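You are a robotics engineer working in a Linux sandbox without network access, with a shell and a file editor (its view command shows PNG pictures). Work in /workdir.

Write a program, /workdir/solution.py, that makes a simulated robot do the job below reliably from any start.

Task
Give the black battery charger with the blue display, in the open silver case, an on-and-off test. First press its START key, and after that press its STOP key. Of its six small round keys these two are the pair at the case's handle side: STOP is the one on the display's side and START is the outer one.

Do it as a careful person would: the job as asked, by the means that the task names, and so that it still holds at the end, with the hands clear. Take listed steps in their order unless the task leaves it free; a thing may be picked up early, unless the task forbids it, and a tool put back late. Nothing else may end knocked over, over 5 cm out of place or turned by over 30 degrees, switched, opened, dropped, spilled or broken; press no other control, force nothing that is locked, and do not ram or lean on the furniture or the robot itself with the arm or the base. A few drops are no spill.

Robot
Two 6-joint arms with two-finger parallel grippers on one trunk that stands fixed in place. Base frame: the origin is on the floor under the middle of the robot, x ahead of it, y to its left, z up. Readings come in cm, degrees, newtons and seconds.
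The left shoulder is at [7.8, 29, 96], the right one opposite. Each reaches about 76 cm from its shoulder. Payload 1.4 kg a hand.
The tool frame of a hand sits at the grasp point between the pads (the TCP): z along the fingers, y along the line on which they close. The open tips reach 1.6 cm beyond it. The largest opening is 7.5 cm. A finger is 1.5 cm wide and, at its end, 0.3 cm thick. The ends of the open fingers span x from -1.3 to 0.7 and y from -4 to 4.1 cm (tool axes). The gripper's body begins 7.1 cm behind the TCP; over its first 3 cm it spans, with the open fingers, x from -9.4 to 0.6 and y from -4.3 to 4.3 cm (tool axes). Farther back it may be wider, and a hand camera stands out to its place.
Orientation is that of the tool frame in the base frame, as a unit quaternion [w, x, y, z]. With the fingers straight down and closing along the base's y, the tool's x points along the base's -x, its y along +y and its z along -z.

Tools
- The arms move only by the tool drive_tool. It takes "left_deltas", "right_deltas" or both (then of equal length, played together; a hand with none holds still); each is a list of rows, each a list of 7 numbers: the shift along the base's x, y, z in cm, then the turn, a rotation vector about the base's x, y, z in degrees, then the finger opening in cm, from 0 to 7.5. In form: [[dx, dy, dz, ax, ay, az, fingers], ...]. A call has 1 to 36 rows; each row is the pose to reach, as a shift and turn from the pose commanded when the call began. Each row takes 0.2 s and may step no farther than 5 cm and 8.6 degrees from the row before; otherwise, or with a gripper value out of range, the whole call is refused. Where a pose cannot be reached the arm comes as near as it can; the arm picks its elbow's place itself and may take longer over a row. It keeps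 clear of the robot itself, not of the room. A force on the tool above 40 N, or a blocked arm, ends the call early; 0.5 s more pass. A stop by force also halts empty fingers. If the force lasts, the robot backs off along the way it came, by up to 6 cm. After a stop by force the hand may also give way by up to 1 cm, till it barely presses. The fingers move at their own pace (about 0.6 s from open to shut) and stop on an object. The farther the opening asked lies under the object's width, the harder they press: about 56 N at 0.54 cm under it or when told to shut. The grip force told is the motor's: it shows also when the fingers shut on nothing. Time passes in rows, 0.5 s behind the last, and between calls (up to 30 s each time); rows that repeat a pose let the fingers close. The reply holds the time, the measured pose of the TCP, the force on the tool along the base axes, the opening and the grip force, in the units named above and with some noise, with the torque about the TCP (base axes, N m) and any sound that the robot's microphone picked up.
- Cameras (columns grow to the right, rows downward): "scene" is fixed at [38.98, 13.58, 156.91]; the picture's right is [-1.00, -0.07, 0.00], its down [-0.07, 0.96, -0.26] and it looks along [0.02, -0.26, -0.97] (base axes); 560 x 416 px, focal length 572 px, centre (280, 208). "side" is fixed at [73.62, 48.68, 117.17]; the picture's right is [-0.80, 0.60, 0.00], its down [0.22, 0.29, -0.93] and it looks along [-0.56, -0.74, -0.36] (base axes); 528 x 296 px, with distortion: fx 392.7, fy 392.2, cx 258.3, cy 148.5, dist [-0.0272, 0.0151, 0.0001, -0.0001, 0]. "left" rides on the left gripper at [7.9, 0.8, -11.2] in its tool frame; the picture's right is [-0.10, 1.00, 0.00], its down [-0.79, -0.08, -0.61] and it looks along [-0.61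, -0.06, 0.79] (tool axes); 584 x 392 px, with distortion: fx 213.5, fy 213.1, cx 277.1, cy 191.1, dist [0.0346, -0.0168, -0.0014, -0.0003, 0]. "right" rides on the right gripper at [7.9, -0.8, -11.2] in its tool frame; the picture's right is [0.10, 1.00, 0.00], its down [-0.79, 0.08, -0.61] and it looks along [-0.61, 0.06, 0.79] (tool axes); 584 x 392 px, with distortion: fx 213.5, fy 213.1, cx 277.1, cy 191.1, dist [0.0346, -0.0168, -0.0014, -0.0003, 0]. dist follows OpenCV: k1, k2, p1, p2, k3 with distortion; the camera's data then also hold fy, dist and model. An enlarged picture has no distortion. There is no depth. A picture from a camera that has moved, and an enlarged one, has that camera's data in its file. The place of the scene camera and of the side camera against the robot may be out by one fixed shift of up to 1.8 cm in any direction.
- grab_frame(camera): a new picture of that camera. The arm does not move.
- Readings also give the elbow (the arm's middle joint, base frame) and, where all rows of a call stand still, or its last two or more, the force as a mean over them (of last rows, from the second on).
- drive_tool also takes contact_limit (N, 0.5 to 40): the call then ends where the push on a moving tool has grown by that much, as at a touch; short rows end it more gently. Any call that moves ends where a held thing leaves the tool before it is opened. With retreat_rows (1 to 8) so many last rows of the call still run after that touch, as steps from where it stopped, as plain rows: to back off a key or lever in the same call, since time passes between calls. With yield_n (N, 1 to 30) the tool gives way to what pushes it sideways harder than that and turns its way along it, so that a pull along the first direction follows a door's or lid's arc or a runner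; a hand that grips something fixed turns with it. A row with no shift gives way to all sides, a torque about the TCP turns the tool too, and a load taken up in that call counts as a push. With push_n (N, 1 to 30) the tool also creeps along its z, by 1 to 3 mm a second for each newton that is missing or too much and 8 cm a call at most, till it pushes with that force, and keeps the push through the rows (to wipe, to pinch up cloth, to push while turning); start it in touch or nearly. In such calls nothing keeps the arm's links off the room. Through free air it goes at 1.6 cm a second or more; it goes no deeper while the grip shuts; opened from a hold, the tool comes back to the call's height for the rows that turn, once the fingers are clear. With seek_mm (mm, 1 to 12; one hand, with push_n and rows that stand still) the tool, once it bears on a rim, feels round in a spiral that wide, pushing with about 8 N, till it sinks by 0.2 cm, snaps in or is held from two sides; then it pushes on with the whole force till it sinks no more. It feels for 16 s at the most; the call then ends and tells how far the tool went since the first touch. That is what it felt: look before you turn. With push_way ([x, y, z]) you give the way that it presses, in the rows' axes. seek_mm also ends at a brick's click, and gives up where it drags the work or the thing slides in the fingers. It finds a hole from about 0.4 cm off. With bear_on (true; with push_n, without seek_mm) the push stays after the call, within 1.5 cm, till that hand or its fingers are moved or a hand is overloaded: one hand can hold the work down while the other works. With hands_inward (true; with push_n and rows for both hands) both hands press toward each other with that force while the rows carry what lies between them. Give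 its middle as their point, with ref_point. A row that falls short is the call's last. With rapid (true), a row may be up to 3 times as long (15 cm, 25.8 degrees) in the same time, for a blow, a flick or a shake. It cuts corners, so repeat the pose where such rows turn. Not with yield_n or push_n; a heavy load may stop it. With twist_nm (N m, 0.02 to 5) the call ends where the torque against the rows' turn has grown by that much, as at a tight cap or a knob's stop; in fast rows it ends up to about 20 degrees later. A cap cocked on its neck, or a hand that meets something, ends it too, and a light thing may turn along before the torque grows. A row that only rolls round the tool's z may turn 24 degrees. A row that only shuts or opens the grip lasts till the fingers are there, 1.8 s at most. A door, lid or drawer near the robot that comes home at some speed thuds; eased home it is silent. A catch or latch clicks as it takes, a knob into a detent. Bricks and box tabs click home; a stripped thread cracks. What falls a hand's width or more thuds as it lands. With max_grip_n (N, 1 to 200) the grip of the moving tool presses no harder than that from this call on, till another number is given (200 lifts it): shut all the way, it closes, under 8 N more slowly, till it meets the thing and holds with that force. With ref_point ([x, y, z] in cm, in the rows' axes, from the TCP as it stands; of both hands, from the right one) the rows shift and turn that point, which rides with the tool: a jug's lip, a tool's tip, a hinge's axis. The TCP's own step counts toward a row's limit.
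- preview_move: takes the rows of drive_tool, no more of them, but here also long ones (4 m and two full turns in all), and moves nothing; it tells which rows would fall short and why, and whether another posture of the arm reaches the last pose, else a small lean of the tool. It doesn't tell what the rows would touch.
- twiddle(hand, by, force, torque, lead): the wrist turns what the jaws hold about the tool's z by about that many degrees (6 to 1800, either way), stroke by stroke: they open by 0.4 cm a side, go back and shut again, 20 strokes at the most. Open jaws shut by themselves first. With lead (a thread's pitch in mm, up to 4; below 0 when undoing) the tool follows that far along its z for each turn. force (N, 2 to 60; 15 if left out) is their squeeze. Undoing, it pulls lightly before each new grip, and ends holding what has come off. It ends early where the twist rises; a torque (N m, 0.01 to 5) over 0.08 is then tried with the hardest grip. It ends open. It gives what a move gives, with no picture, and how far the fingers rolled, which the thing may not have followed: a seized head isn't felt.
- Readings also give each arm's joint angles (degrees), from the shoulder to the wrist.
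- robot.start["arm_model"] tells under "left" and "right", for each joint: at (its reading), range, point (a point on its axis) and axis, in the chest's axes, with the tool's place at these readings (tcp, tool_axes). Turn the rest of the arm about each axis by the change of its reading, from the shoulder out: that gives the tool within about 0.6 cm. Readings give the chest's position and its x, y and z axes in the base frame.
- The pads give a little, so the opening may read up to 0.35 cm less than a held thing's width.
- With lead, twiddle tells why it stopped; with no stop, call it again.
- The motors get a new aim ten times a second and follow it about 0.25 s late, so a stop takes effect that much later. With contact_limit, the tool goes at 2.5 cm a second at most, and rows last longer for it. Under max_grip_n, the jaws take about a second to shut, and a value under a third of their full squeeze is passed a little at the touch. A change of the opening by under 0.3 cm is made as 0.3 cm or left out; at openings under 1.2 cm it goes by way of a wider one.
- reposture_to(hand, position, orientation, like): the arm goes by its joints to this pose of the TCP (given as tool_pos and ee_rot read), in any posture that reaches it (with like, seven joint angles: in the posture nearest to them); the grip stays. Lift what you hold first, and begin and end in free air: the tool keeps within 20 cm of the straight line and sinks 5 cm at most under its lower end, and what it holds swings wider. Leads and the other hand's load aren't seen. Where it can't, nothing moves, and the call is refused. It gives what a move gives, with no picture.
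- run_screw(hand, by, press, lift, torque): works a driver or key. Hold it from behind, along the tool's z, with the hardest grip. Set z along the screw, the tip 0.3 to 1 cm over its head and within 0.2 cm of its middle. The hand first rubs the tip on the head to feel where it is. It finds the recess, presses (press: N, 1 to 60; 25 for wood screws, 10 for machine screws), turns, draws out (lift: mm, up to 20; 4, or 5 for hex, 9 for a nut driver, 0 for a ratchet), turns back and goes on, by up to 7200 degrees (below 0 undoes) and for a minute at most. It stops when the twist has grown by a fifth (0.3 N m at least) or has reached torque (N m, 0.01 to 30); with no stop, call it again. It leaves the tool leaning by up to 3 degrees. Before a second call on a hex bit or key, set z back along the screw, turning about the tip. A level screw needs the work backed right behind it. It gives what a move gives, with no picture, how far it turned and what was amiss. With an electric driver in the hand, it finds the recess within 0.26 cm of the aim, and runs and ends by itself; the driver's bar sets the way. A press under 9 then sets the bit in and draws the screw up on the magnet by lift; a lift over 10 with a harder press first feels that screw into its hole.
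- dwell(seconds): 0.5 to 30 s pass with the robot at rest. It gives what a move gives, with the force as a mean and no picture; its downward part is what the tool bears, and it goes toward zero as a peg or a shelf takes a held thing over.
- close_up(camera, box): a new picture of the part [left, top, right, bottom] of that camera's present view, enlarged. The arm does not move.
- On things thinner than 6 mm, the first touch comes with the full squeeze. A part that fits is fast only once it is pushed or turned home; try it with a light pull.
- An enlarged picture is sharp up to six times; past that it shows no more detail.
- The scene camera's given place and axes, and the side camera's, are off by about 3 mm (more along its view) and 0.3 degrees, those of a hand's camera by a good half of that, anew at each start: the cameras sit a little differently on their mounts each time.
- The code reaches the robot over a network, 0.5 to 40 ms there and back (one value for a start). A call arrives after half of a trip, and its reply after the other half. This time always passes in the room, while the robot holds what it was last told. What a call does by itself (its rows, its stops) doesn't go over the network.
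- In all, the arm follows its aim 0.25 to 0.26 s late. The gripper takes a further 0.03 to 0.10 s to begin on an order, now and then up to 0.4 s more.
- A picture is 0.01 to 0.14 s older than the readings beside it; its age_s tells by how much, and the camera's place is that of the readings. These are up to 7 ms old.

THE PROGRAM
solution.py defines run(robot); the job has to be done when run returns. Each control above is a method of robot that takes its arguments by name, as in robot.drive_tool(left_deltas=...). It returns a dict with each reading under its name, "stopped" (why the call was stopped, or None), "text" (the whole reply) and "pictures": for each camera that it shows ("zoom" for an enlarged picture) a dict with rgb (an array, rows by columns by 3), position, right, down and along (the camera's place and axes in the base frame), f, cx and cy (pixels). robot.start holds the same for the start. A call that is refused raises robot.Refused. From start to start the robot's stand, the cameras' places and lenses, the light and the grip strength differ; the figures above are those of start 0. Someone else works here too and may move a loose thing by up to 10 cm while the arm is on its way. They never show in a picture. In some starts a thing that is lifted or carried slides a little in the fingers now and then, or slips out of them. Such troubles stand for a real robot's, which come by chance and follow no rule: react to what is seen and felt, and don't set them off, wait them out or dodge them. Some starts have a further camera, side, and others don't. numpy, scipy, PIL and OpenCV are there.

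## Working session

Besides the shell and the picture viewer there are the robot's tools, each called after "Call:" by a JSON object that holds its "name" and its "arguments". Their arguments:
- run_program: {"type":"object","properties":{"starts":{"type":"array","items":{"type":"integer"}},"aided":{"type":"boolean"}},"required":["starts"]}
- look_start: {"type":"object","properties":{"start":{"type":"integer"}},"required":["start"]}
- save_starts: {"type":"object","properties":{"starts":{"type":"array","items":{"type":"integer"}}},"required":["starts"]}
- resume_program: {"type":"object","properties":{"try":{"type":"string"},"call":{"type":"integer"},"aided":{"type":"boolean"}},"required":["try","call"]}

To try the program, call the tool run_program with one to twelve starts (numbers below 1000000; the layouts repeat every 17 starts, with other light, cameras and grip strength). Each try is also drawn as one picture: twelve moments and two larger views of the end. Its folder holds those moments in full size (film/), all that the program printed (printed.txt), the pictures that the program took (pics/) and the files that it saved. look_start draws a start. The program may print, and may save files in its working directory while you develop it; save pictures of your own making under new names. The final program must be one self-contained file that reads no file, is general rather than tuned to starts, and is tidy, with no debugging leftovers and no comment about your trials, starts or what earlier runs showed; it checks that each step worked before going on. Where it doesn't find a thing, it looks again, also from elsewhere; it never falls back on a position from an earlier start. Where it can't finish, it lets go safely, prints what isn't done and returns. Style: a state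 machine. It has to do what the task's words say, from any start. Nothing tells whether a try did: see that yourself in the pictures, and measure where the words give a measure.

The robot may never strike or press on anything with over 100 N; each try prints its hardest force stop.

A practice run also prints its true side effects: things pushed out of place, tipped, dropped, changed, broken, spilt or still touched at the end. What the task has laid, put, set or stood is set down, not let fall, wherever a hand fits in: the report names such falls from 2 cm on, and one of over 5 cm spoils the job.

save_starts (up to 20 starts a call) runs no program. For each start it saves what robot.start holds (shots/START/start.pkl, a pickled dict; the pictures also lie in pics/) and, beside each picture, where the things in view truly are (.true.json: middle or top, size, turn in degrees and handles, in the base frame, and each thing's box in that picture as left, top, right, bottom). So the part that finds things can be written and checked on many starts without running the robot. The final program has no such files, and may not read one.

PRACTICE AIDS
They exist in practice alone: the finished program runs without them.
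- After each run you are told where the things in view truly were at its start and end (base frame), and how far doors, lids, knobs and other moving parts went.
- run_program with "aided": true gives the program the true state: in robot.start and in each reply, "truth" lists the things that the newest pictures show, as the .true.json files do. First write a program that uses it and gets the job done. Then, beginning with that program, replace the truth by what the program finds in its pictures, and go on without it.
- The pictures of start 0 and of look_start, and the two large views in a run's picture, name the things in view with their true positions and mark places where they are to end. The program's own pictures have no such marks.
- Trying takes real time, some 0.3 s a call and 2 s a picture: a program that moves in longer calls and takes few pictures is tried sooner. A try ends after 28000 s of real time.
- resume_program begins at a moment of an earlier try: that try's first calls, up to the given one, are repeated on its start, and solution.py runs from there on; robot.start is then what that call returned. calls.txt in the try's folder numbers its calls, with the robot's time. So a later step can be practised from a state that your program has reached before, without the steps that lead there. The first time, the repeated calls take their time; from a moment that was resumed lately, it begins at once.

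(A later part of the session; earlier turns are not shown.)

```bash
cd /workdir && sed -n 331,900p solution.py
```

```text
        return jacobian[:3] + np.cross(np.radians(jacobian[3:].T), axes @ TIP).T

    def turns_for(self, shift):
        """The turns of the steering joints that shift the fingers' end so."""
        turns = np.zeros(6)
        turns[STEERING] = np.linalg.solve(self.tip_rates()[:, STEERING], shift)
        return turns

    def give(self, force):
        """How far the joints' command must lie beyond a held tip to press with this force."""
        torques = np.degrees(self.tip_rates().T @ force) / 100
        return np.degrees(torques / JOINT_STIFFNESS)

    def measure_lag(self):
        """Take how far the joints trail their command, with the hand in free air."""
        place, axes = self.pose()
        jacobian = self.kinematics(self.angles())[2]
        trail = np.r_[self.command[0] - place, turn_between(self.command[1], axes)]
        self.lag = np.clip(np.linalg.lstsq(jacobian, trail, rcond=None)[0], -MOST_LAG, MOST_LAG)
        self.command = moved((place, axes), jacobian @ self.lag)

    def slack(self, turns):
        """The command that friction swallows before the joints turn this way."""
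        share = np.minimum(np.abs(turns) / (0.3 * JOINT_LAG), 1)
        return share * (JOINT_LAG * np.sign(turns) - self.lag)

    def waypoint(self, change):
        """The shift and turn that go with a change of the commanded joint angles."""
        angles = self.angles() + self.lag
        place, axes, _ = self.kinematics(angles)
        new_place, new_axes, _ = self.kinematics(angles + change)
        return np.r_[new_place - place, turn_between(new_axes, axes)]

    def drive(self, *legs, opening=0.0):
        """Ease through legs: each a shift and turn from the commanded pose, and its least rows."""
        rows, last = [], np.zeros(6)
        for point, least in legs:
            step = point - last
            count = max(least, np.linalg.norm(step[:3]) / 2, np.linalg.norm(step[3:]) / 5)
            shares = (1 - np.cos(np.linspace(0, np.pi, min(int(np.ceil(count)), 36) + 1)[1:])) / 2
            rows += [[*map(float, last + share * step), opening] for share in shares]
            last = point
        self.reading = self.robot.drive_tool(**{self.name + "_deltas": rows})
        self.command = moved(self.command, last)
        self.heard_click |= "click" in str(self.reading.get("heard"))
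        if self.reading["stopped"]:
            self.command = self.pose()
            raise Trouble(f"the {self.name} arm was stopped: {self.reading['stopped']}")

    def nudge(self, shift, sink=0.0):
        """A slow fine move of the fingers' end; the shoulder then sinks a little farther."""
        self.measure_lag()
        turns = self.turns_for(shift)
        if shift @ UP < 0.5:
            # The shoulder's slack is wide, so it turns back only for a real lift.
            turns[SHOULDER] = max(turns[SHOULDER], 0)
        turns[SHOULDER] += self.turns_for(-sink * UP)[SHOULDER]
        self.drive((self.waypoint(turns + self.slack(turns)), 7))

    def stroke(self, force):
        """Load what the fingers' end touches with a force, then unload it and draw back."""
        self.measure_lag()
        give, outward = self.give(force), self.turns_for(-CLEAR_HEIGHT * unit(force))
        loaded = self.waypoint(give + self.slack(give))
        unloaded = self.waypoint(self.slack(outward))
        clear = self.waypoint(self.slack(outward) + outward)
        self.drive((loaded, 8))
        self.drive((unloaded - loaded, 4), (clear - loaded, 5))

    def grip(self, opening):
        self.drive((np.zeros(6), 5), opening=opening)

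    def go_to(self, place, axes, within=1.5):
        for _ in range(4):
            at, at_axes = self.pose()
            way = np.r_[place - at, turn_between(axes, at_axes)]
            if np.linalg.norm(way[:3]) < within and np.linalg.norm(way[3:]) < 3:
                return
            self.drive((way, 6))
        if np.linalg.norm(place - self.pose()[0]) > 2.5:
            raise Trouble(f"the {self.name} hand does not get to its place")

    def rise_to(self, height):
        lift = height - self.pose()[0][2]
        if lift > 1:
            self.nudge(lift * UP)

    def stand_by(self, shift, lean):
        ahead, outward, up = shift
        place, axes = self.home
        self.go_to(place + [ahead, outward * self.outward, up], turn("y", -lean) @ axes)


# --------------------------------------------------------------------- job

class ChargerTest:
    """The state machine. Each state returns the next one, or None at the end."""

    def __init__(self, robot):
        self.robot = robot
        self.arms = [Arm(robot, "right"), Arm(robot, "left")]
        self.arm = None
        self.hand_axes = None
        self.pad = None
        self.idle_text = None
        self.to_press = ["START", "STOP"]
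        self.unconfirmed = []
        self.touches = 0
        self.presses = 0
        self.recoveries = 0

    def run(self):
        state = self.survey
        while state is not None:
            try:
                state = state()
            except (Trouble, self.robot.Refused, ValueError, cv2.error) as trouble:
                print(f"{state.__name__}: {trouble}")
                self.recoveries += 1
                if state == self.withdraw:
                    state = None
                else:
                    state = self.recover if self.recoveries <= MAX_RECOVERIES else self.withdraw
        self.report()

    # -- looking

    def enlarge(self, camera, pixels, margin):
        height, width = self.robot.start["pictures"][camera]["rgb"].shape[:2]
        low = np.clip(pixels.min(0) - margin, 0, [width - 24, height - 24])
        high = np.clip(pixels.max(0) + margin, low + 24, [width, height])
        box = [int(v) for v in (*low, *high)]
        return self.robot.close_up(camera=camera, box=box)["pictures"]["zoom"]

    def search(self, camera):
        """Seek the keypad in a camera's whole view."""
        pic = self.robot.grab_frame(camera=camera)["pictures"][camera]
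        for hull in blue_patches(pic):
            pixels = hull.reshape(-1, 2)
            pad = find_keypad(self.enlarge(camera, pixels, 0.8 * np.ptp(pixels, axis=0).max() + 8))
            if pad is not None and pad.rings >= 3:
                return pad
        return None

    def look(self):
        """Measure the keypad anew with the working hand's camera."""
        pixels = project(self.arm.camera(), self.pad.to_base(np.r_[KEYS, DISPLAY]))
        pad = find_keypad(self.enlarge(self.arm.name, pixels, 24)) or self.search(self.arm.name)
        if pad is None:
            raise Trouble("the hand camera does not show the keypad")
        self.pad = pad

    def tip_over_key(self):
        return self.pad.to_keypad(self.arm.tip_in(self.pad.pic)) - KEY_PLACE[self.to_press[0]]

    def shows_idle(self):
        return likeness(self.pad.headline(), self.idle_text) > SAME_TEXT

    def finger_shadow(self):
        """What the fingers hide of the lit display, on a grid across the line of sight."""
        corner = TIP_CORNER - self.arm.mount[0]
        sideways = np.array([0.0, 1.0, 0.0])
        upward = unit(np.cross(sideways, corner))
        across, up = np.meshgrid(np.arange(-1.8, 1.801, 0.01), np.arange(0.7, -1.0, -0.01))
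        grid = TIP_CORNER + across[..., None] * sideways + up[..., None] * upward
        place, axes = self.arm.pose()
        pixels = project(self.arm.camera(), place + grid.reshape(-1, 3) @ axes.T)
        pic = self.enlarge(self.arm.name, pixels, 25)
        place, axes = self.arm.tool_in(pic)
        blue = sample(pic, place + grid @ axes.T)[..., 2]
        return blue < np.percentile(blue, [3, 90]).mean(), grid

    def measure_tip(self):
        """Where the fingers' end truly lies, against where the camera's mount puts it.

        The shut fingers' outline gives the line of sight, and the gap between
        the slightly opened fingers gives the distance along it.
        """
        dark, grid = self.finger_shadow()
        middle = dark.shape[1] // 2
        near = dark[:, middle - 70:middle + 71]
        rows = [r for r in range(1, len(dark) - 30)
                if not near[r - 1].any() and near[r:r + 30].any(1).all()]
        if not rows:
            return None
        row = rows[-1] + 15
        columns = middle - 70 + np.flatnonzero(near[row])
        if not 30 < len(columns) < 70 or np.ptp(columns) > 70:
            return None
        column = round(columns.mean())
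        sight = grid[rows[-1], column] - self.arm.mount[0]
        self.arm.grip(2.0)
        opening = self.arm.reading[self.arm.name + "_opening"]
        dark, _ = self.finger_shadow()
        self.arm.grip(0.0)
        band = dark[row - 4:row + 5]
        halves = band[:, column:], band[:, column - 1::-1]
        sides = [0.01 * np.median(half.argmax(1)) for half in halves]
        scale = opening / max(sum(sides), 0.1)
        if abs(sides[0] - sides[1]) > 0.2 or abs(scale - 1) > 0.07:
            scale = 1.0
        return self.arm.mount[0] + scale * sight - TIP_CORNER

    # -- planning

    def place_over(self, key, height, axes):
        """The TCP's place for the fingers' end at a height over a key."""
        return self.pad.to_base(KEY_PLACE[key]) + height * UP - axes @ TIP

    def place_before_display(self, arm, height, axes):
        """The TCP's place at which the hand camera sees the display behind the fingers' end."""
        sight = axes @ unit(TIP_CORNER - arm.mount[0])
        return self.pad.to_base(DISPLAY.mean(0)) + sight * height / sight[2] - axes @ TIP_CORNER

    def choose_hand(self, arms):
        """The hand and its axes: as upright as reach allows, the camera over the display."""
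        toward_display = self.pad.axes[:, 1]
        for arm in sorted(arms, key=lambda a: a.shoulder @ toward_display):
            radial = self.pad.to_base(KEYS[:2].mean(0)) - arm.shoulder
            heading = turn("z", np.degrees(np.arctan2(radial[1], radial[0])))
            roll = turn("z", -90 * np.sign(np.cross(radial, toward_display)[2]))
            for lean in range(14, 43, 2):
                axes = heading @ turn("y", -lean) @ roll @ np.diag([-1.0, 1.0, -1.0])
                places = [self.place_before_display(arm, SIGHT_HEIGHTS[0], axes),
                          self.place_over("START", VIEW_HEIGHT, axes),
                          *(self.place_over(key, 0, axes) for key in KEY_PLACE)]
                if all(arm.reaches(place, axes) for place in places):
                    return arm, axes
        raise Trouble("the keys are out of reach")

    # -- states

    def survey(self):
        """Find the keypad; if it is hidden, move the hands and look again."""
        cameras = [c for c in CAMERAS if c in self.robot.start["pictures"]]
        for lookout in (None, *LOOKOUTS):
            for arm in self.arms if lookout else ():
                arm.stand_by(*lookout)
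            for camera in cameras:
                pad = self.search(camera)
                if pad is not None:
                    self.pad = pad
                    return self.approach
        print("survey: the charger's keypad is nowhere to be seen")
        return self.withdraw

    def approach(self):
        """Bring one hand over the keys, with the other out of its way."""
        self.arm, self.hand_axes = self.choose_hand(self.arms)
        for other in self.arms:
            if other is not self.arm:
                other.stand_by(*ASIDE)
        self.arm.go_to(self.place_over("START", VIEW_HEIGHT, self.hand_axes), self.hand_axes)
        self.look()
        _, self.hand_axes = self.choose_hand([self.arm])
        if self.idle_text is None:
            self.idle_text = self.pad.headline()
        return self.calibrate

    def calibrate(self):
        """Hold the fingers before the lit display to find their end in the picture."""
        arm, axes = self.arm, self.hand_axes
        for height in SIGHT_HEIGHTS:
            arm.go_to(self.place_before_display(arm, height, axes), axes, within=0.4)
            error = self.measure_tip()
            arm.go_to(self.place_over(self.to_press[0], READY_HEIGHT, axes), axes)
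            if error is not None:
                arm.tip_error = error
                return self.check if self.presses else self.aim
            self.look()
        raise Trouble("the fingers' end cannot be made out")

    def aim(self):
        """Sink step by step to just above the key, correcting by the hand camera."""
        for step in range(20):
            self.look()
            tip = self.tip_over_key()
            miss = np.hypot(*tip[:2])
            if miss > 4:
                raise Trouble("the keypad is no longer under the hand")
            safe = min(HOVER_HEIGHT + 2 * miss, CLEAR_HEIGHT)
            if miss < AIM_TOLERANCE * (1 + step / 15) and tip[2] < safe + 0.4:
                return self.touch
            if tip[2] < 0.5 * safe:
                self.arm.nudge((safe + 0.5 - tip[2]) * UP)
            else:
                height = min(max(safe, 0.5 * tip[2]), tip[2])
                self.arm.nudge(self.pad.axes @ (height * UP - tip))
        raise Trouble(f"the fingers do not settle over {self.to_press[0]}")

    def touch(self):
        """Set the fingers' end lightly on the key, and see that it rests on its middle."""
        if self.touches == MAX_TOUCHES:
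            print(f"touch: the fingers do not land on {self.to_press[0]}")
            return self.withdraw
        self.touches += 1
        for _ in range(2):
            self.arm.nudge(-self.pad.axes @ self.tip_over_key(), sink=OVERTRAVEL)
            self.look()
            tip = self.tip_over_key()
            if np.hypot(*tip[:2]) > TOUCH_TOLERANCE * (1 + self.touches / 20):
                self.arm.nudge(2.5 * UP)
                return self.aim
            if tip[2] < 0.2:
                break
        return self.press

    def press(self):
        """One stroke on the key, firmer with each repeat."""
        force = PRESS_FORCES[self.presses]
        self.presses += 1
        self.arm.stroke(-force * self.pad.axes[:, 2])
        return self.check

    def check(self):
        """START takes the display off its idle line, and STOP brings that line back."""
        key = self.to_press[0]
        self.look()
        if self.shows_idle() != (key == "STOP"):
            if self.presses < len(PRESS_FORCES):
                return self.aim
            if not self.arm.heard_click:
                return self.withdraw
            self.unconfirmed.append(key)
        self.to_press.pop(0)
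        self.touches, self.presses, self.arm.heard_click = 0, 0, False
        return self.aim if self.to_press else self.withdraw

    def recover(self):
        """Get clear of the case and start over from a fresh look."""
        self.go_home()
        return self.survey

    def withdraw(self):
        self.go_home()

    def go_home(self):
        if self.arm is not None:
            self.arm.rise_to(self.pad.origin[2] + VIEW_HEIGHT)
            self.arm.go_to(*self.arm.home)

    def report(self):
        for key in self.to_press:
            print(f"Not done: {key} has not been pressed.")
        for key in self.unconfirmed:
            print(f"Not confirmed: {key} clicked, but the display did not answer as expected.")
        if not self.to_press and not self.unconfirmed:
            print("Done: START and then STOP were pressed, and the display answered to both.")


def run(robot):
    ChargerTest(robot).run()
```

Call:
{"name": "run_program", "arguments": {"starts": [100,101,102,103,104,105,106,107,108,109,110,111]}}

```text
start 100: the program ran to its end; ended at 45 s after 37 calls; force stops 0; side effects: none; picture: runs/018_start100/film.png
truly, at the start (base frame, cm): start key middle [56.9, -2.0, 80.2], slid to -0.0 (shut 0.0, open 0.2); stop key middle [56.9, 0.0, 80.2], slid to -0.0 (shut 0.0, open 0.2); left case latch middle [47.4, 14.6, 78.5], turned to 146.0 degrees (shut 0.0, open 146.0); right case latch middle [47.4, -14.8, 78.5], turned to 146.0 degrees (shut 0.0, open 146.0); case handle middle [46.9, 0.0, 76.6], turned to 33.0 degrees (shut 33.0, open 165.0); ribbon balance board middle [52.7, -13.5, 77.7], turned -90.0 degrees; battery charger middle [60.4, 6.7, 78.2], turned -90.0 degrees; minus key middle [60.0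, 0.0, 80.2], slid to -0.0 (shut 0.0, open 0.2); charge plug middle [55.9, -4.3, 75.7], turned 154.0 degrees; plus key middle [60.0, -2.0, 80.2], slid to -0.0 (shut 0.0, open 0.2); charge lead middle [57.6, -7.2, 76.7]; case divider middle [60.0, -14.1, 78.6], turned -90.0 degrees; case divider middle [60.0, -12.9, 78.7], turned -90.0 degrees; case divider middle [60.0, -15.4, 78.5], turned -90.0 degrees; case divider middle [60.1, -11.6, 78.8], turned -90.0 degrees; carton lid middle [62.8, -19.6, 82.7], turned to -0.0 degrees (shut 0.0, open 130.0)
truly, at the end (base frame, cm): start key middle [56.9, -2.0, 80.2], slid to -0.0 (shut 0.0, open 0.2); stop key middle [56.9, 0.0, 80.2], slid to -0.0 (shut 0.0, open 0.2); right case latch middle [47.4, -14.8, 78.5], turned to 146.0 degrees (shut 0.0, open 146.0); left case latch middle [47.4, 14.6, 78.5], turned to 146.0 degrees (shut 0.0, open 146.0); case handle middle [46.9, 0.0, 76.6], turned to 33.0 degrees (shut 33.0, open 165.0); ribbon balance board middle [52.7, -13.5, 77.7], turned -90.0 degrees; charge plug middle [55.9, -4.3, 75.7], turned 156.0 degrees; charge lead middle [57.6, -7.2, 76.7]; case divider middle [60.0, -12.9, 78.7], turned -90.0 degrees; case divider middle [60.0, -14.1, 78.6], turned -90.0 degrees; case divider middle [60.1, -11.6, 78.8], turned -90.0 degrees; case divider middle [60.0, -15.4, 78.5], turned -90.0 degrees; carton lid middle [62.8, -19.6, 82.7], turned to -0.0 degrees (shut 0.0, open 130.0); plus key middle [60.0, -2.0, 80.2], slid to -0.0 (shut 0.0, open 0.2); minus key middle [60.0, 0.0, 80.2], slid to -0.0 (shut 0.0, open 0.2); battery carton middle [62.8, -19.4, 78.8], turned -90.0 degrees
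truly, parts that move: start key slides from 0 (shut) to 2 (open) mm: -0 at the start, -0 to 1.5 on the way, -0 at the end; stop key slides from 0 (shut) to 2 (open) mm: -0 at the start, -0 to 1.5 on the way, -0 at the end; left case latch turns from 0 (shut) to 146 (open) degrees: 146 at the start, 146 to 146 on the way, 146 at the end; right case latch turns from 0 (shut) to 146 (open) degrees: 146 at the start, 146 to 146 on the way, 146 at the end; case handle turns from 33 (shut) to 165 (open) degrees: 33 at the start, 33 to 33 on the way, 33 at the end; minus key slides from 0 (shut) to 2 (open) mm: -0 at the start, -0 to -0 on the way, -0 at the end; plus key slides from 0 (shut) to 2 (open) mm: -0 at the start, -0 to -0 on the way, -0 at the end; carton lid turns from 0 (shut) to 130 (open) degrees: -0 at the start, -0 to -0 on the way, -0 at the end
Done: START and then STOP were pressed, and the display answered to both.

start 101: the program ran to its end; ended at 51 s after 40 calls; force stops 0; side effects: none; picture: runs/018_start101/film.png
truly, at the start (base frame, cm): start key middle [61.9, -2.0, 80.2], slid to -0.0 (shut 0.0, open 0.2); stop key middle [61.9, 0.0, 80.2], slid to -0.0 (shut 0.0, open 0.2); left case latch middle [52.4, 14.6, 78.5], turned to 146.0 degrees (shut 0.0, open 146.0); case handle middle [51.9, 0.0, 76.6], turned to 33.0 degrees (shut 33.0, open 165.0); right case latch middle [52.4, -14.8, 78.5], turned to 146.0 degrees (shut 0.0, open 146.0); ribbon balance board middle [57.7, -13.5, 77.7], turned -90.0 degrees; battery charger middle [65.3, 6.7, 78.2], turned -90.0 degrees; minus key middle [65.0, 0.1, 80.2], slid to -0.0 (shut 0.0, open 0.2); charge plug middle [60.9, -4.3, 75.7], turned 154.0 degrees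; plus key middle [65.0, -1.9, 80.2], slid to -0.0 (shut 0.0, open 0.2); charge lead middle [62.6, -7.2, 76.7]; mode key middle [68.1, 0.1, 80.2], slid to -0.0 (shut 0.0, open 0.2); case divider middle [65.0, -14.1, 78.6], turned -90.0 degrees; case divider middle [65.1, -12.9, 78.7], turned -90.0 degrees; case divider middle [65.1, -11.6, 78.8], turned -90.0 degrees; case divider middle [65.0, -15.4, 78.5], turned -90.0 degrees
truly, at the end (base frame, cm): start key middle [61.9, -2.0, 80.2], slid to -0.0 (shut 0.0, open 0.2); stop key middle [61.9, 0.0, 80.2], slid to -0.0 (shut 0.0, open 0.2); left case latch middle [52.4, 14.6, 78.5], turned to 146.0 degrees (shut 0.0, open 146.0); right case latch middle [52.4, -14.8, 78.5], turned to 146.0 degrees (shut 0.0, open 146.0); case handle middle [51.9, 0.0, 76.6], turned to 33.0 degrees (shut 33.0, open 165.0); ribbon balance board middle [57.7, -13.5, 77.7], turned -90.0 degrees; charge plug middle [60.9, -4.3, 75.7], turned 156.0 degrees; charge lead middle [62.6, -7.2, 76.7]; case divider middle [65.1, -12.9, 78.7], turned -90.0 degrees; case divider middle [65.0, -14.1, 78.6], turned -90.0 degrees; case divider middle [65.1, -11.6, 78.8], turned -90.0 degrees; case divider middle [65.0, -15.4, 78.5], turned -90.0 degrees; plus key middle [65.0, -1.9, 80.2], slid to -0.0 (shut 0.0, open 0.2); carton lid middle [67.9, -19.6, 82.7], turned to -0.0 degrees (shut 0.0, open 130.0); minus key middle [65.0, 0.1, 80.2], slid to -0.0 (shut 0.0, open 0.2)
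truly, parts that move: start key slides from 0 (shut) to 2 (open) mm: -0 at the start, -0 to 1.5 on the way, -0 at the end; stop key slides from 0 (shut) to 2 (open) mm: -0 at the start, -0 to 1.5 on the way, -0 at the end; left case latch turns from 0 (shut) to 146 (open) degrees: 146 at the start, 146 to 146 on the way, 146 at the end; case handle turns from 33 (shut) to 165 (open) degrees: 33 at the start, 33 to 33 on the way, 33 at the end; right case latch turns from 0 (shut) to 146 (open) degrees: 146 at the start, 146 to 146 on the way, 146 at the end; minus key slides from 0 (shut) to 2 (open) mm: -0 at the start, -0 to -0 on the way, -0 at the end; plus key slides from 0 (shut) to 2 (open) mm: -0 at the start, -0 to -0 on the way, -0 at the end; mode key slides from 0 (shut) to 2 (open) mm: -0 at the start, -0 to -0 on the way, -0 at the end
Done: START and then STOP were pressed, and the display answered to both.

start 102: the program ran to its end; ended at 45 s after 38 calls; force stops 0; side effects: none; picture: runs/018_start102/film.png
truly, at the start (base frame, cm): start key middle [51.9, -2.0, 80.2], slid to -0.0 (shut 0.0, open 0.2); stop key middle [51.9, 0.0, 80.2], slid to -0.0 (shut 0.0, open 0.2); left case latch middle [42.4, 14.6, 78.5], turned to 146.0 degrees (shut 0.0, open 146.0); right case latch middle [42.4, -14.8, 78.5], turned to 146.0 degrees (shut 0.0, open 146.0); case handle middle [41.9, 0.0, 76.6], turned to 33.0 degrees (shut 33.0, open 165.0); ribbon balance board middle [47.7, -13.5, 77.7], turned -90.0 degrees; battery charger middle [55.3, 6.7, 78.2], turned -90.0 degrees; charge plug middle [50.9, -4.3, 75.7], turned 154.0 degrees; charge lead middle [52.6, -7.2, 76.7]; case divider middle [55.1, -11.6, 78.8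], turned -90.0 degrees; case divider middle [55.1, -12.9, 78.7], turned -90.0 degrees; minus key middle [55.0, 0.1, 80.2], slid to -0.0 (shut 0.0, open 0.2); case divider middle [55.0, -14.1, 78.6], turned -90.0 degrees; plus key middle [55.0, -1.9, 80.2], slid to -0.0 (shut 0.0, open 0.2); case divider middle [55.0, -15.4, 78.5], turned -90.0 degrees; carton lid middle [57.9, -19.6, 82.7], turned to -0.0 degrees (shut 0.0, open 130.0)
truly, at the end (base frame, cm): start key middle [51.9, -1.9, 80.2], slid to -0.0 (shut 0.0, open 0.2); stop key middle [51.9, 0.1, 80.2], slid to -0.0 (shut 0.0, open 0.2); right case latch middle [42.4, -14.8, 78.5], turned to 146.0 degrees (shut 0.0, open 146.0); left case latch middle [42.4, 14.6, 78.5], turned to 146.0 degrees (shut 0.0, open 146.0); case handle middle [41.9, 0.0, 76.6], turned to 33.0 degrees (shut 33.0, open 165.0); ribbon balance board middle [47.7, -13.5, 77.7], turned -90.0 degrees; charge plug middle [50.9, -4.3, 75.7], turned 169.0 degrees; charge lead middle [52.6, -7.2, 76.7]; case divider middle [55.1, -11.6, 78.8], turned -90.0 degrees; case divider middle [55.1, -12.9, 78.7], turned -90.0 degrees; case divider middle [55.0, -14.1, 78.6], turned -90.0 degrees; plus key middle [55.0, -1.9, 80.2], slid to -0.0 (shut 0.0, open 0.2); case divider middle [55.0, -15.4, 78.5], turned -90.0 degrees; carton lid middle [57.9, -19.6, 82.7], turned to -0.0 degrees (shut 0.0, open 130.0); minus key middle [55.0, 0.1, 80.2], slid to -0.0 (shut 0.0, open 0.2); cell count key middle [58.1, -1.9, 80.2], slid to -0.0 (shut 0.0, open 0.2)
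truly, parts that move: start key slides from 0 (shut) to 2 (open) mm: -0 at the start, -0 to 1.5 on the way, -0 at the end; stop key slides from 0 (shut) to 2 (open) mm: -0 at the start, -0 to 1.5 on the way, -0 at the end; left case latch turns from 0 (shut) to 146 (open) degrees: 146 at the start, 146 to 146 on the way, 146 at the end; right case latch turns from 0 (shut) to 146 (open) degrees: 146 at the start, 146 to 146 on the way, 146 at the end; case handle turns from 33 (shut) to 165 (open) degrees: 33 at the start, 33 to 33 on the way, 33 at the end; minus key slides from 0 (shut) to 2 (open) mm: -0 at the start, -0 to -0 on the way, -0 at the end; plus key slides from 0 (shut) to 2 (open) mm: -0 at the start, -0 to -0 on the way, -0 at the end; carton lid turns from 0 (shut) to 130 (open) degrees: -0 at the start, -0 to -0 on the way, -0 at the end
Done: START and then STOP were pressed, and the display answered to both.

start 103: the program ran to its end; ended at 51 s after 42 calls; force stops 0; side effects: none; picture: runs/018_start103/film.png
truly, at the start (base frame, cm): start key middle [56.9, -2.0, 80.2], slid to -0.0 (shut 0.0, open 0.2); stop key middle [56.9, 0.0, 80.2], slid to -0.0 (shut 0.0, open 0.2); left case latch middle [47.4, 14.6, 78.5], turned to 146.0 degrees (shut 0.0, open 146.0); right case latch middle [47.4, -14.8, 78.5], turned to 146.0 degrees (shut 0.0, open 146.0); case handle middle [46.9, 0.0, 76.6], turned to 33.0 degrees (shut 33.0, open 165.0); ribbon balance board middle [52.7, -13.5, 77.7], turned -90.0 degrees; battery charger middle [60.3, 6.7, 78.2], turned -90.0 degrees; charge plug middle [55.9, -4.3, 75.7], turned 154.0 degrees; minus key middle [60.0, 0.1, 80.2], slid to -0.0 (shut 0.0, open 0.2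); charge lead middle [57.6, -7.2, 76.7]; case divider middle [60.1, -12.9, 78.7], turned -90.0 degrees; case divider middle [60.1, -11.6, 78.8], turned -90.0 degrees; case divider middle [60.0, -14.1, 78.6], turned -90.0 degrees; case divider middle [60.0, -15.4, 78.5], turned -90.0 degrees; plus key middle [60.0, -1.9, 80.2], slid to -0.0 (shut 0.0, open 0.2); carton lid middle [62.9, -19.6, 82.7], turned to -0.0 degrees (shut 0.0, open 130.0)
truly, at the end (base frame, cm): start key middle [56.9, -2.0, 80.2], slid to -0.0 (shut 0.0, open 0.2); stop key middle [56.9, 0.0, 80.2], slid to -0.0 (shut 0.0, open 0.2); right case latch middle [47.4, -14.8, 78.5], turned to 146.0 degrees (shut 0.0, open 146.0); left case latch middle [47.4, 14.6, 78.5], turned to 146.0 degrees (shut 0.0, open 146.0); case handle middle [46.9, 0.0, 76.6], turned to 33.0 degrees (shut 33.0, open 165.0); ribbon balance board middle [52.7, -13.5, 77.7], turned -90.0 degrees; charge plug middle [55.9, -4.3, 75.7], turned 154.0 degrees; charge lead middle [57.6, -7.2, 76.7]; case divider middle [60.1, -12.9, 78.7], turned -90.0 degrees; case divider middle [60.0, -14.1, 78.6], turned -90.0 degrees; case divider middle [60.1, -11.6, 78.8], turned -90.0 degrees; case divider middle [60.0, -15.4, 78.5], turned -90.0 degrees; plus key middle [60.0, -1.9, 80.2], slid to -0.0 (shut 0.0, open 0.2); carton lid middle [62.9, -19.6, 82.7], turned to -0.0 degrees (shut 0.0, open 130.0); minus key middle [60.0, 0.1, 80.2], slid to -0.0 (shut 0.0, open 0.2); battery carton middle [62.9, -19.4, 78.8], turned -90.0 degrees
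truly, parts that move: start key slides from 0 (shut) to 2 (open) mm: -0 at the start, -0 to 1.5 on the way, -0 at the end; stop key slides from 0 (shut) to 2 (open) mm: -0 at the start, -0 to 1.5 on the way, -0 at the end; left case latch turns from 0 (shut) to 146 (open) degrees: 146 at the start, 146 to 146 on the way, 146 at the end; right case latch turns from 0 (shut) to 146 (open) degrees: 146 at the start, 146 to 146 on the way, 146 at the end; case handle turns from 33 (shut) to 165 (open) degrees: 33 at the start, 33 to 33 on the way, 33 at the end; minus key slides from 0 (shut) to 2 (open) mm: -0 at the start, -0 to -0 on the way, -0 at the end; plus key slides from 0 (shut) to 2 (open) mm: -0 at the start, -0 to -0 on the way, -0 at the end; carton lid turns from 0 (shut) to 130 (open) degrees: -0 at the start, -0 to -0 on the way, -0 at the end
Done: START and then STOP were pressed, and the display answered to both.

start 104: the program ran to its end; ended at 49 s after 38 calls; force stops 0; side effects: none; picture: runs/018_start104/film.png
truly, at the start (base frame, cm): start key middle [61.9, -2.0, 80.2], slid to -0.0 (shut 0.0, open 0.2); stop key middle [61.9, 0.0, 80.2], slid to -0.0 (shut 0.0, open 0.2); left case latch middle [52.4, 14.6, 78.5], turned to 146.0 degrees (shut 0.0, open 146.0); case handle middle [51.9, 0.0, 76.6], turned to 33.0 degrees (shut 33.0, open 165.0); right case latch middle [52.4, -14.8, 78.5], turned to 146.0 degrees (shut 0.0, open 146.0); battery charger middle [65.3, 6.7, 78.2], turned -90.0 degrees; minus key middle [65.0, 0.1, 80.2], slid to -0.0 (shut 0.0, open 0.2); charge plug middle [60.9, -4.3, 75.7], turned 154.0 degrees; plus key middle [65.0, -1.9, 80.2], slid to -0.0 (shut 0.0, open 0.2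); ribbon balance board middle [57.7, -13.5, 77.7], turned -90.0 degrees; charge lead middle [62.6, -7.2, 76.7]; mode key middle [68.1, 0.1, 80.2], slid to -0.0 (shut 0.0, open 0.2); cell count key middle [68.1, -1.9, 80.2], slid to -0.0 (shut 0.0, open 0.2); case divider middle [65.1, -11.6, 78.8], turned -90.0 degrees
truly, at the end (base frame, cm): start key middle [61.9, -1.9, 80.2], slid to -0.0 (shut 0.0, open 0.2); stop key middle [61.9, 0.1, 80.2], slid to -0.0 (shut 0.0, open 0.2); left case latch middle [52.4, 14.6, 78.5], turned to 146.0 degrees (shut 0.0, open 146.0); right case latch middle [52.4, -14.8, 78.5], turned to 146.0 degrees (shut 0.0, open 146.0); case handle middle [51.9, 0.0, 76.6], turned to 33.0 degrees (shut 33.0, open 165.0); ribbon balance board middle [57.7, -13.5, 77.7], turned -90.0 degrees; charge plug middle [60.9, -4.3, 75.7], turned 169.0 degrees
truly, parts that move: start key slides from 0 (shut) to 2 (open) mm: -0 at the start, -0 to 1.5 on the way, -0 at the end; stop key slides from 0 (shut) to 2 (open) mm: -0 at the start, -0 to 1.5 on the way, -0 at the end; left case latch turns from 0 (shut) to 146 (open) degrees: 146 at the start, 146 to 146 on the way, 146 at the end; case handle turns from 33 (shut) to 165 (open) degrees: 33 at the start, 33 to 33 on the way, 33 at the end; right case latch turns from 0 (shut) to 146 (open) degrees: 146 at the start, 146 to 146 on the way, 146 at the end; minus key slides from 0 (shut) to 2 (open) mm: -0 at the start, -0 to -0 on the way, -0 at the end; plus key slides from 0 (shut) to 2 (open) mm: -0 at the start, -0 to -0 on the way, -0 at the end; mode key slides from 0 (shut) to 2 (open) mm: -0 at the start, -0 to -0 on the way, -0 at the end
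Done: START and then STOP were pressed, and the display answered to both.

start 105: the program ran to its end; ended at 42 s after 35 calls; force stops 0; side effects: none; picture: runs/018_start105/film.png
truly, at the start (base frame, cm): start key middle [51.9, -2.0, 80.2], slid to -0.0 (shut 0.0, open 0.2); stop key middle [51.9, 0.0, 80.2], slid to -0.0 (shut 0.0, open 0.2); right case latch middle [42.4, -14.8, 78.5], turned to 146.0 degrees (shut 0.0, open 146.0); left case latch middle [42.4, 14.6, 78.5], turned to 146.0 degrees (shut 0.0, open 146.0); ribbon balance board middle [47.7, -13.5, 77.7], turned -90.0 degrees; case handle middle [41.9, 0.0, 76.6], turned to 33.0 degrees (shut 33.0, open 165.0); charge plug middle [50.9, -4.3, 75.7], turned 154.0 degrees; charge lead middle [52.6, -7.2, 76.7]; case divider middle [55.0, -12.9, 78.7], turned -90.0 degrees; case divider middle [55.1, -11.6, 78.8], turned -90.0 degrees; case divider middle [55.0, -14.1, 78.6], turned -90.0 degrees; case divider middle [55.0, -15.4, 78.5], turned -90.0 degrees; plus key middle [55.0, -2.0, 80.2], slid to -0.0 (shut 0.0, open 0.2); carton lid middle [57.8, -19.6, 82.7], turned to -0.0 degrees (shut 0.0, open 130.0); minus key middle [55.0, 0.0, 80.2], slid to -0.0 (shut 0.0, open 0.2); battery charger middle [55.4, 6.7, 78.2], turned -90.0 degrees
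truly, at the end (base frame, cm): start key middle [51.9, -2.0, 80.2], slid to -0.0 (shut 0.0, open 0.2); stop key middle [51.9, 0.0, 80.2], slid to -0.0 (shut 0.0, open 0.2); right case latch middle [42.4, -14.8, 78.5], turned to 146.0 degrees (shut 0.0, open 146.0); ribbon balance board middle [47.7, -13.5, 77.7], turned -90.0 degrees; case handle middle [41.9, 0.0, 76.6], turned to 33.0 degrees (shut 33.0, open 165.0); left case latch middle [42.4, 14.6, 78.5], turned to 146.0 degrees (shut 0.0, open 146.0); charge plug middle [50.9, -4.3, 75.7], turned 169.0 degrees; charge lead middle [52.6, -7.2, 76.7]; case divider middle [55.0, -12.9, 78.7], turned -90.0 degrees; case divider middle [55.1, -11.6, 78.8], turned -90.0 degrees; case divider middle [55.0, -14.1, 78.6], turned -90.0 degrees; case divider middle [55.0, -15.4, 78.5], turned -90.0 degrees; plus key middle [55.0, -2.0, 80.2], slid to -0.0 (shut 0.0, open 0.2); carton lid middle [57.8, -19.6, 82.7], turned to -0.0 degrees (shut 0.0, open 130.0); minus key middle [55.0, 0.0, 80.2], slid to -0.0 (shut 0.0, open 0.2); cell count key middle [58.1, -2.0, 80.2], slid to -0.0 (shut 0.0, open 0.2)
truly, parts that move: start key slides from 0 (shut) to 2 (open) mm: -0 at the start, -0 to 1.5 on the way, -0 at the end; stop key slides from 0 (shut) to 2 (open) mm: -0 at the start, -0 to 1.5 on the way, -0 at the end; right case latch turns from 0 (shut) to 146 (open) degrees: 146 at the start, 146 to 146 on the way, 146 at the end; left case latch turns from 0 (shut) to 146 (open) degrees: 146 at the start, 146 to 146 on the way, 146 at the end; case handle turns from 33 (shut) to 165 (open) degrees: 33 at the start, 33 to 33 on the way, 33 at the end; plus key slides from 0 (shut) to 2 (open) mm: -0 at the start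, -0 to -0 on the way, -0 at the end; carton lid turns from 0 (shut) to 130 (open) degrees: -0 at the start, -0 to -0 on the way, -0 at the end; minus key slides from 0 (shut) to 2 (open) mm: -0 at the start, -0 to -0 on the way, -0 at the end
Done: START and then STOP were pressed, and the display answered to both.

start 106: the program ran to its end; ended at 48 s after 39 calls; force stops 0; side effects: none; picture: runs/018_start106/film.png
truly, at the start (base frame, cm): start key middle [56.9, -2.0, 80.2], slid to -0.0 (shut 0.0, open 0.2); stop key middle [56.9, 0.0, 80.2], slid to -0.0 (shut 0.0, open 0.2); right case latch middle [47.4, -14.8, 78.5], turned to 146.0 degrees (shut 0.0, open 146.0); left case latch middle [47.4, 14.6, 78.5], turned to 146.0 degrees (shut 0.0, open 146.0); case handle middle [46.9, 0.0, 76.6], turned to 33.0 degrees (shut 33.0, open 165.0); ribbon balance board middle [52.7, -13.5, 77.7], turned -90.0 degrees; charge plug middle [55.9, -4.3, 75.7], turned 154.0 degrees; charge lead middle [57.6, -7.2, 76.7]; case divider middle [60.0, -12.9, 78.7], turned -90.0 degrees; case divider middle [60.1, -11.6, 78.8], turned -90.0 degrees; case divider middle [60.0, -14.1, 78.6], turned -90.0 degrees; case divider middle [60.0, -15.4, 78.5], turned -90.0 degrees; plus key middle [60.0, -2.0, 80.2], slid to -0.0 (shut 0.0, open 0.2); carton lid middle [62.8, -19.6, 82.7], turned to -0.0 degrees (shut 0.0, open 130.0); minus key middle [60.0, 0.0, 80.2], slid to -0.0 (shut 0.0, open 0.2); battery charger middle [60.4, 6.7, 78.2], turned -90.0 degrees
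truly, at the end (base frame, cm): start key middle [56.9, -2.0, 80.2], slid to -0.0 (shut 0.0, open 0.2); stop key middle [56.9, 0.0, 80.2], slid to -0.0 (shut 0.0, open 0.2); right case latch middle [47.4, -14.8, 78.5], turned to 146.0 degrees (shut 0.0, open 146.0); case handle middle [46.9, 0.0, 76.6], turned to 33.0 degrees (shut 33.0, open 165.0); ribbon balance board middle [52.7, -13.5, 77.7], turned -90.0 degrees; left case latch middle [47.4, 14.6, 78.5], turned to 146.0 degrees (shut 0.0, open 146.0); charge plug middle [55.9, -4.3, 75.7], turned 169.0 degrees; charge lead middle [57.6, -7.2, 76.7]; case divider middle [60.0, -12.9, 78.7], turned -90.0 degrees; case divider middle [60.1, -11.6, 78.8], turned -90.0 degrees; case divider middle [60.0, -14.1, 78.6], turned -90.0 degrees; case divider middle [60.0, -15.4, 78.5], turned -90.0 degrees; plus key middle [60.0, -2.0, 80.2], slid to -0.0 (shut 0.0, open 0.2); minus key middle [60.0, 0.0, 80.2], slid to -0.0 (shut 0.0, open 0.2); carton lid middle [62.8, -19.6, 82.7], turned to -0.0 degrees (shut 0.0, open 130.0); cell count key middle [63.1, -2.0, 80.2], slid to -0.0 (shut 0.0, open 0.2)
truly, parts that move: start key slides from 0 (shut) to 2 (open) mm: -0 at the start, -0 to 1.5 on the way, -0 at the end; stop key slides from 0 (shut) to 2 (open) mm: -0 at the start, -0 to 1.5 on the way, -0 at the end; right case latch turns from 0 (shut) to 146 (open) degrees: 146 at the start, 146 to 146 on the way, 146 at the end; left case latch turns from 0 (shut) to 146 (open) degrees: 146 at the start, 146 to 146 on the way, 146 at the end; case handle turns from 33 (shut) to 165 (open) degrees: 33 at the start, 33 to 33 on the way, 33 at the end; plus key slides from 0 (shut) to 2 (open) mm: -0 at the start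, -0 to -0 on the way, -0 at the end; carton lid turns from 0 (shut) to 130 (open) degrees: -0 at the start, -0 to -0 on the way, -0 at the end; minus key slides from 0 (shut) to 2 (open) mm: -0 at the start, -0 to -0 on the way, -0 at the end
Done: START and then STOP were pressed, and the display answered to both.

start 107: the program ran to its end; ended at 59 s after 49 calls; force stops 0; side effects: none; picture: runs/018_start107/film.png
truly, at the start (base frame, cm): start key middle [61.9, -2.0, 80.2], slid to -0.0 (shut 0.0, open 0.2); stop key middle [61.9, 0.0, 80.2], slid to -0.0 (shut 0.0, open 0.2); left case latch middle [52.4, 14.6, 78.5], turned to 146.0 degrees (shut 0.0, open 146.0); case handle middle [51.9, 0.0, 76.6], turned to 33.0 degrees (shut 33.0, open 165.0); right case latch middle [52.4, -14.8, 78.5], turned to 146.0 degrees (shut 0.0, open 146.0); ribbon balance board middle [57.7, -13.5, 77.7], turned -90.0 degrees; charge plug middle [60.9, -4.3, 75.7], turned 154.0 degrees; minus key middle [65.0, 0.1, 80.2], slid to -0.0 (shut 0.0, open 0.2); battery charger middle [65.3, 6.7, 78.2], turned -90.0 degrees; plus key middle [65.0, -1.9, 80.2], slid to -0.0 (shut 0.0, open 0.2); charge lead middle [62.6, -7.2, 76.7]; mode key middle [68.1, 0.1, 80.2], slid to -0.0 (shut 0.0, open 0.2); case divider middle [65.0, -14.1, 78.6], turned -90.0 degrees; case divider middle [65.1, -12.9, 78.7], turned -90.0 degrees; case divider middle [65.0, -15.4, 78.5], turned -90.0 degrees; case divider middle [65.1, -11.6, 78.8], turned -90.0 degrees
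truly, at the end (base frame, cm): start key middle [61.9, -2.0, 80.2], slid to -0.0 (shut 0.0, open 0.2); stop key middle [61.9, 0.0, 80.2], slid to -0.0 (shut 0.0, open 0.2); left case latch middle [52.4, 14.6, 78.5], turned to 146.0 degrees (shut 0.0, open 146.0); right case latch middle [52.4, -14.8, 78.5], turned to 146.0 degrees (shut 0.0, open 146.0); case handle middle [51.9, 0.0, 76.6], turned to 33.0 degrees (shut 33.0, open 165.0); ribbon balance board middle [57.7, -13.5, 77.7], turned -90.0 degrees; charge plug middle [60.9, -4.3, 75.7], turned 169.0 degrees; charge lead middle [62.6, -7.2, 76.7]; case divider middle [65.0, -14.1, 78.6], turned -90.0 degrees; case divider middle [65.1, -12.9, 78.7], turned -90.0 degrees; case divider middle [65.0, -15.4, 78.5], turned -90.0 degrees; case divider middle [65.1, -11.6, 78.8], turned -90.0 degrees; carton lid middle [67.9, -19.6, 82.7], turned to -0.0 degrees (shut 0.0, open 130.0); plus key middle [65.0, -1.9, 80.2], slid to -0.0 (shut 0.0, open 0.2); minus key middle [65.0, 0.1, 80.2], slid to -0.0 (shut 0.0, open 0.2); battery charger middle [65.3, 6.7, 78.2], turned -90.0 degrees
truly, parts that move: start key slides from 0 (shut) to 2 (open) mm: -0 at the start, -0 to 1.5 on the way, -0 at the end; stop key slides from 0 (shut) to 2 (open) mm: -0 at the start, -0 to 1.5 on the way, -0 at the end; left case latch turns from 0 (shut) to 146 (open) degrees: 146 at the start, 146 to 146 on the way, 146 at the end; case handle turns from 33 (shut) to 165 (open) degrees: 33 at the start, 33 to 33 on the way, 33 at the end; right case latch turns from 0 (shut) to 146 (open) degrees: 146 at the start, 146 to 146 on the way, 146 at the end; minus key slides from 0 (shut) to 2 (open) mm: -0 at the start, -0 to -0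 on the way, -0 at the end; plus key slides from 0 (shut) to 2 (open) mm: -0 at the start, -0 to -0 on the way, -0 at the end; mode key slides from 0 (shut) to 2 (open) mm: -0 at the start, -0 to -0 on the way, -0 at the end
Done: START and then STOP were pressed, and the display answered to both.

start 108: the program ran to its end; ended at 44 s after 37 calls; force stops 0; side effects: none; picture: runs/018_start108/film.png
truly, at the start (base frame, cm): start key middle [51.9, -2.0, 80.2], slid to -0.0 (shut 0.0, open 0.2); stop key middle [51.9, 0.0, 80.2], slid to -0.0 (shut 0.0, open 0.2); left case latch middle [42.4, 14.6, 78.5], turned to 146.0 degrees (shut 0.0, open 146.0); right case latch middle [42.4, -14.8, 78.5], turned to 146.0 degrees (shut 0.0, open 146.0); case handle middle [41.9, 0.0, 76.6], turned to 33.0 degrees (shut 33.0, open 165.0); ribbon balance board middle [47.7, -13.5, 77.7], turned -90.0 degrees; battery charger middle [55.4, 6.7, 78.2], turned -90.0 degrees; minus key middle [55.0, 0.0, 80.2], slid to -0.0 (shut 0.0, open 0.2); plus key middle [55.0, -2.0, 80.2], slid to -0.0 (shut 0.0, open 0.2); charge plug middle [50.9, -4.3, 75.7], turned 154.0 degrees; case divider middle [55.0, -12.9, 78.7], turned -90.0 degrees; case divider middle [55.0, -14.1, 78.6], turned -90.0 degrees; case divider middle [55.1, -11.6, 78.8], turned -90.0 degrees; case divider middle [55.0, -15.4, 78.5], turned -90.0 degrees; charge lead middle [52.6, -7.2, 76.7]; carton lid middle [57.8, -19.6, 82.7], turned to -0.0 degrees (shut 0.0, open 130.0)
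truly, at the end (base frame, cm): start key middle [51.9, -2.0, 80.2], slid to -0.0 (shut 0.0, open 0.2); stop key middle [51.9, 0.0, 80.2], slid to -0.0 (shut 0.0, open 0.2); right case latch middle [42.4, -14.8, 78.5], turned to 146.0 degrees (shut 0.0, open 146.0); left case latch middle [42.4, 14.6, 78.5], turned to 146.0 degrees (shut 0.0, open 146.0); ribbon balance board middle [47.7, -13.5, 77.7], turned -90.0 degrees; case handle middle [41.9, 0.0, 76.6], turned to 33.0 degrees (shut 33.0, open 165.0); case divider middle [55.0, -12.9, 78.7], turned -90.0 degrees; case divider middle [55.0, -14.1, 78.6], turned -90.0 degrees; case divider middle [55.1, -11.6, 78.8], turned -90.0 degrees; case divider middle [55.0, -15.4, 78.5], turned -90.0 degrees; carton lid middle [57.8, -19.6, 82.7], turned to -0.0 degrees (shut 0.0, open 130.0); charge lead middle [52.6, -7.2, 76.7]; charge plug middle [50.9, -4.3, 75.7], turned 169.0 degrees; plus key middle [55.0, -2.0, 80.2], slid to -0.0 (shut 0.0, open 0.2); minus key middle [55.0, 0.0, 80.2], slid to -0.0 (shut 0.0, open 0.2); battery carton middle [57.8, -19.4, 78.8], turned -90.0 degrees
truly, parts that move: start key slides from 0 (shut) to 2 (open) mm: -0 at the start, -0 to 1.5 on the way, -0 at the end; stop key slides from 0 (shut) to 2 (open) mm: -0 at the start, -0 to 1.5 on the way, -0 at the end; left case latch turns from 0 (shut) to 146 (open) degrees: 146 at the start, 146 to 146 on the way, 146 at the end; right case latch turns from 0 (shut) to 146 (open) degrees: 146 at the start, 146 to 146 on the way, 146 at the end; case handle turns from 33 (shut) to 165 (open) degrees: 33 at the start, 33 to 33 on the way, 33 at the end; minus key slides from 0 (shut) to 2 (open) mm: -0 at the start, -0 to -0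 on the way, -0 at the end; plus key slides from 0 (shut) to 2 (open) mm: -0 at the start, -0 to -0 on the way, -0 at the end; carton lid turns from 0 (shut) to 130 (open) degrees: -0 at the start, -0 to -0 on the way, -0 at the end
Done: START and then STOP were pressed, and the display answered to both.

start 109: the program ran to its end; ended at 43 s after 35 calls; force stops 0; side effects: none; picture: runs/018_start109/film.png
truly, at the start (base frame, cm): start key middle [56.9, -2.0, 80.2], slid to -0.0 (shut 0.0, open 0.2); stop key middle [56.9, 0.0, 80.2], slid to -0.0 (shut 0.0, open 0.2); left case latch middle [47.4, 14.6, 78.5], turned to 146.0 degrees (shut 0.0, open 146.0); right case latch middle [47.4, -14.8, 78.5], turned to 146.0 degrees (shut 0.0, open 146.0); case handle middle [46.9, 0.0, 76.6], turned to 33.0 degrees (shut 33.0, open 165.0); ribbon balance board middle [52.7, -13.5, 77.7], turned -90.0 degrees; battery charger middle [60.4, 6.7, 78.2], turned -90.0 degrees; minus key middle [60.0, 0.0, 80.2], slid to -0.0 (shut 0.0, open 0.2); charge plug middle [55.9, -4.3, 75.7], turned 154.0 degrees; charge lead middle [57.6, -7.2, 76.7]; case divider middle [60.0, -14.1, 78.6], turned -90.0 degrees; case divider middle [60.0, -12.9, 78.7], turned -90.0 degrees; case divider middle [60.0, -15.4, 78.5], turned -90.0 degrees; plus key middle [60.0, -2.0, 80.2], slid to -0.0 (shut 0.0, open 0.2); case divider middle [60.1, -11.6, 78.8], turned -90.0 degrees; carton lid middle [62.8, -19.6, 82.7], turned to -0.0 degrees (shut 0.0, open 130.0)
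truly, at the end (base frame, cm): start key middle [56.9, -2.0, 80.2], slid to -0.0 (shut 0.0, open 0.2); stop key middle [56.9, 0.0, 80.2], slid to -0.0 (shut 0.0, open 0.2); right case latch middle [47.4, -14.8, 78.5], turned to 146.0 degrees (shut 0.0, open 146.0); left case latch middle [47.4, 14.6, 78.5], turned to 146.0 degrees (shut 0.0, open 146.0); case handle middle [46.9, 0.0, 76.6], turned to 33.0 degrees (shut 33.0, open 165.0); ribbon balance board middle [52.7, -13.5, 77.7], turned -90.0 degrees; charge plug middle [55.9, -4.3, 75.7], turned 169.0 degrees; charge lead middle [57.6, -7.2, 76.7]; case divider middle [60.0, -14.1, 78.6], turned -90.0 degrees; case divider middle [60.0, -12.9, 78.7], turned -90.0 degrees; case divider middle [60.0, -15.4, 78.5], turned -90.0 degrees; case divider middle [60.1, -11.6, 78.8], turned -90.0 degrees; carton lid middle [62.8, -19.6, 82.7], turned to -0.0 degrees (shut 0.0, open 130.0); plus key middle [60.0, -2.0, 80.2], slid to -0.0 (shut 0.0, open 0.2); minus key middle [60.0, 0.0, 80.2], slid to -0.0 (shut 0.0, open 0.2); battery carton middle [62.8, -19.4, 78.8], turned -90.0 degrees
truly, parts that move: start key slides from 0 (shut) to 2 (open) mm: -0 at the start, -0 to 1.5 on the way, -0 at the end; stop key slides from 0 (shut) to 2 (open) mm: -0 at the start, -0 to 1.5 on the way, -0 at the end; left case latch turns from 0 (shut) to 146 (open) degrees: 146 at the start, 146 to 146 on the way, 146 at the end; right case latch turns from 0 (shut) to 146 (open) degrees: 146 at the start, 146 to 146 on the way, 146 at the end; case handle turns from 33 (shut) to 165 (open) degrees: 33 at the start, 33 to 33 on the way, 33 at the end; minus key slides from 0 (shut) to 2 (open) mm: -0 at the start, -0 to -0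 on the way, -0 at the end; plus key slides from 0 (shut) to 2 (open) mm: -0 at the start, -0 to -0 on the way, -0 at the end; carton lid turns from 0 (shut) to 130 (open) degrees: -0 at the start, -0 to -0 on the way, -0 at the end
Done: START and then STOP were pressed, and the display answered to both.

start 110: the program ran to its end; ended at 52 s after 42 calls; force stops 0; side effects: none; picture: runs/018_start110/film.png
truly, at the start (base frame, cm): start key middle [61.9, -2.0, 80.2], slid to -0.0 (shut 0.0, open 0.2); stop key middle [61.9, 0.0, 80.2], slid to -0.0 (shut 0.0, open 0.2); right case latch middle [52.4, -14.8, 78.5], turned to 146.0 degrees (shut 0.0, open 146.0); ribbon balance board middle [57.7, -13.5, 77.7], turned -90.0 degrees; case handle middle [51.9, 0.0, 76.6], turned to 33.0 degrees (shut 33.0, open 165.0); case divider middle [65.0, -15.4, 78.5], turned -90.0 degrees; case divider middle [65.0, -14.1, 78.6], turned -90.0 degrees; case divider middle [65.1, -12.9, 78.7], turned -90.0 degrees; carton lid middle [67.9, -19.6, 82.7], turned to -0.0 degrees (shut 0.0, open 130.0); case divider middle [65.1, -11.6, 78.8], turned -90.0 degrees; charge lead middle [62.6, -7.2, 76.7]; charge plug middle [60.9, -4.3, 75.7], turned 154.0 degrees; left case latch middle [52.4, 14.6, 78.5], turned to 146.0 degrees (shut 0.0, open 146.0); battery carton middle [67.9, -19.4, 78.8], turned -90.0 degrees; plus key middle [65.0, -1.9, 80.2], slid to -0.0 (shut 0.0, open 0.2); minus key middle [65.0, 0.1, 80.2], slid to -0.0 (shut 0.0, open 0.2)
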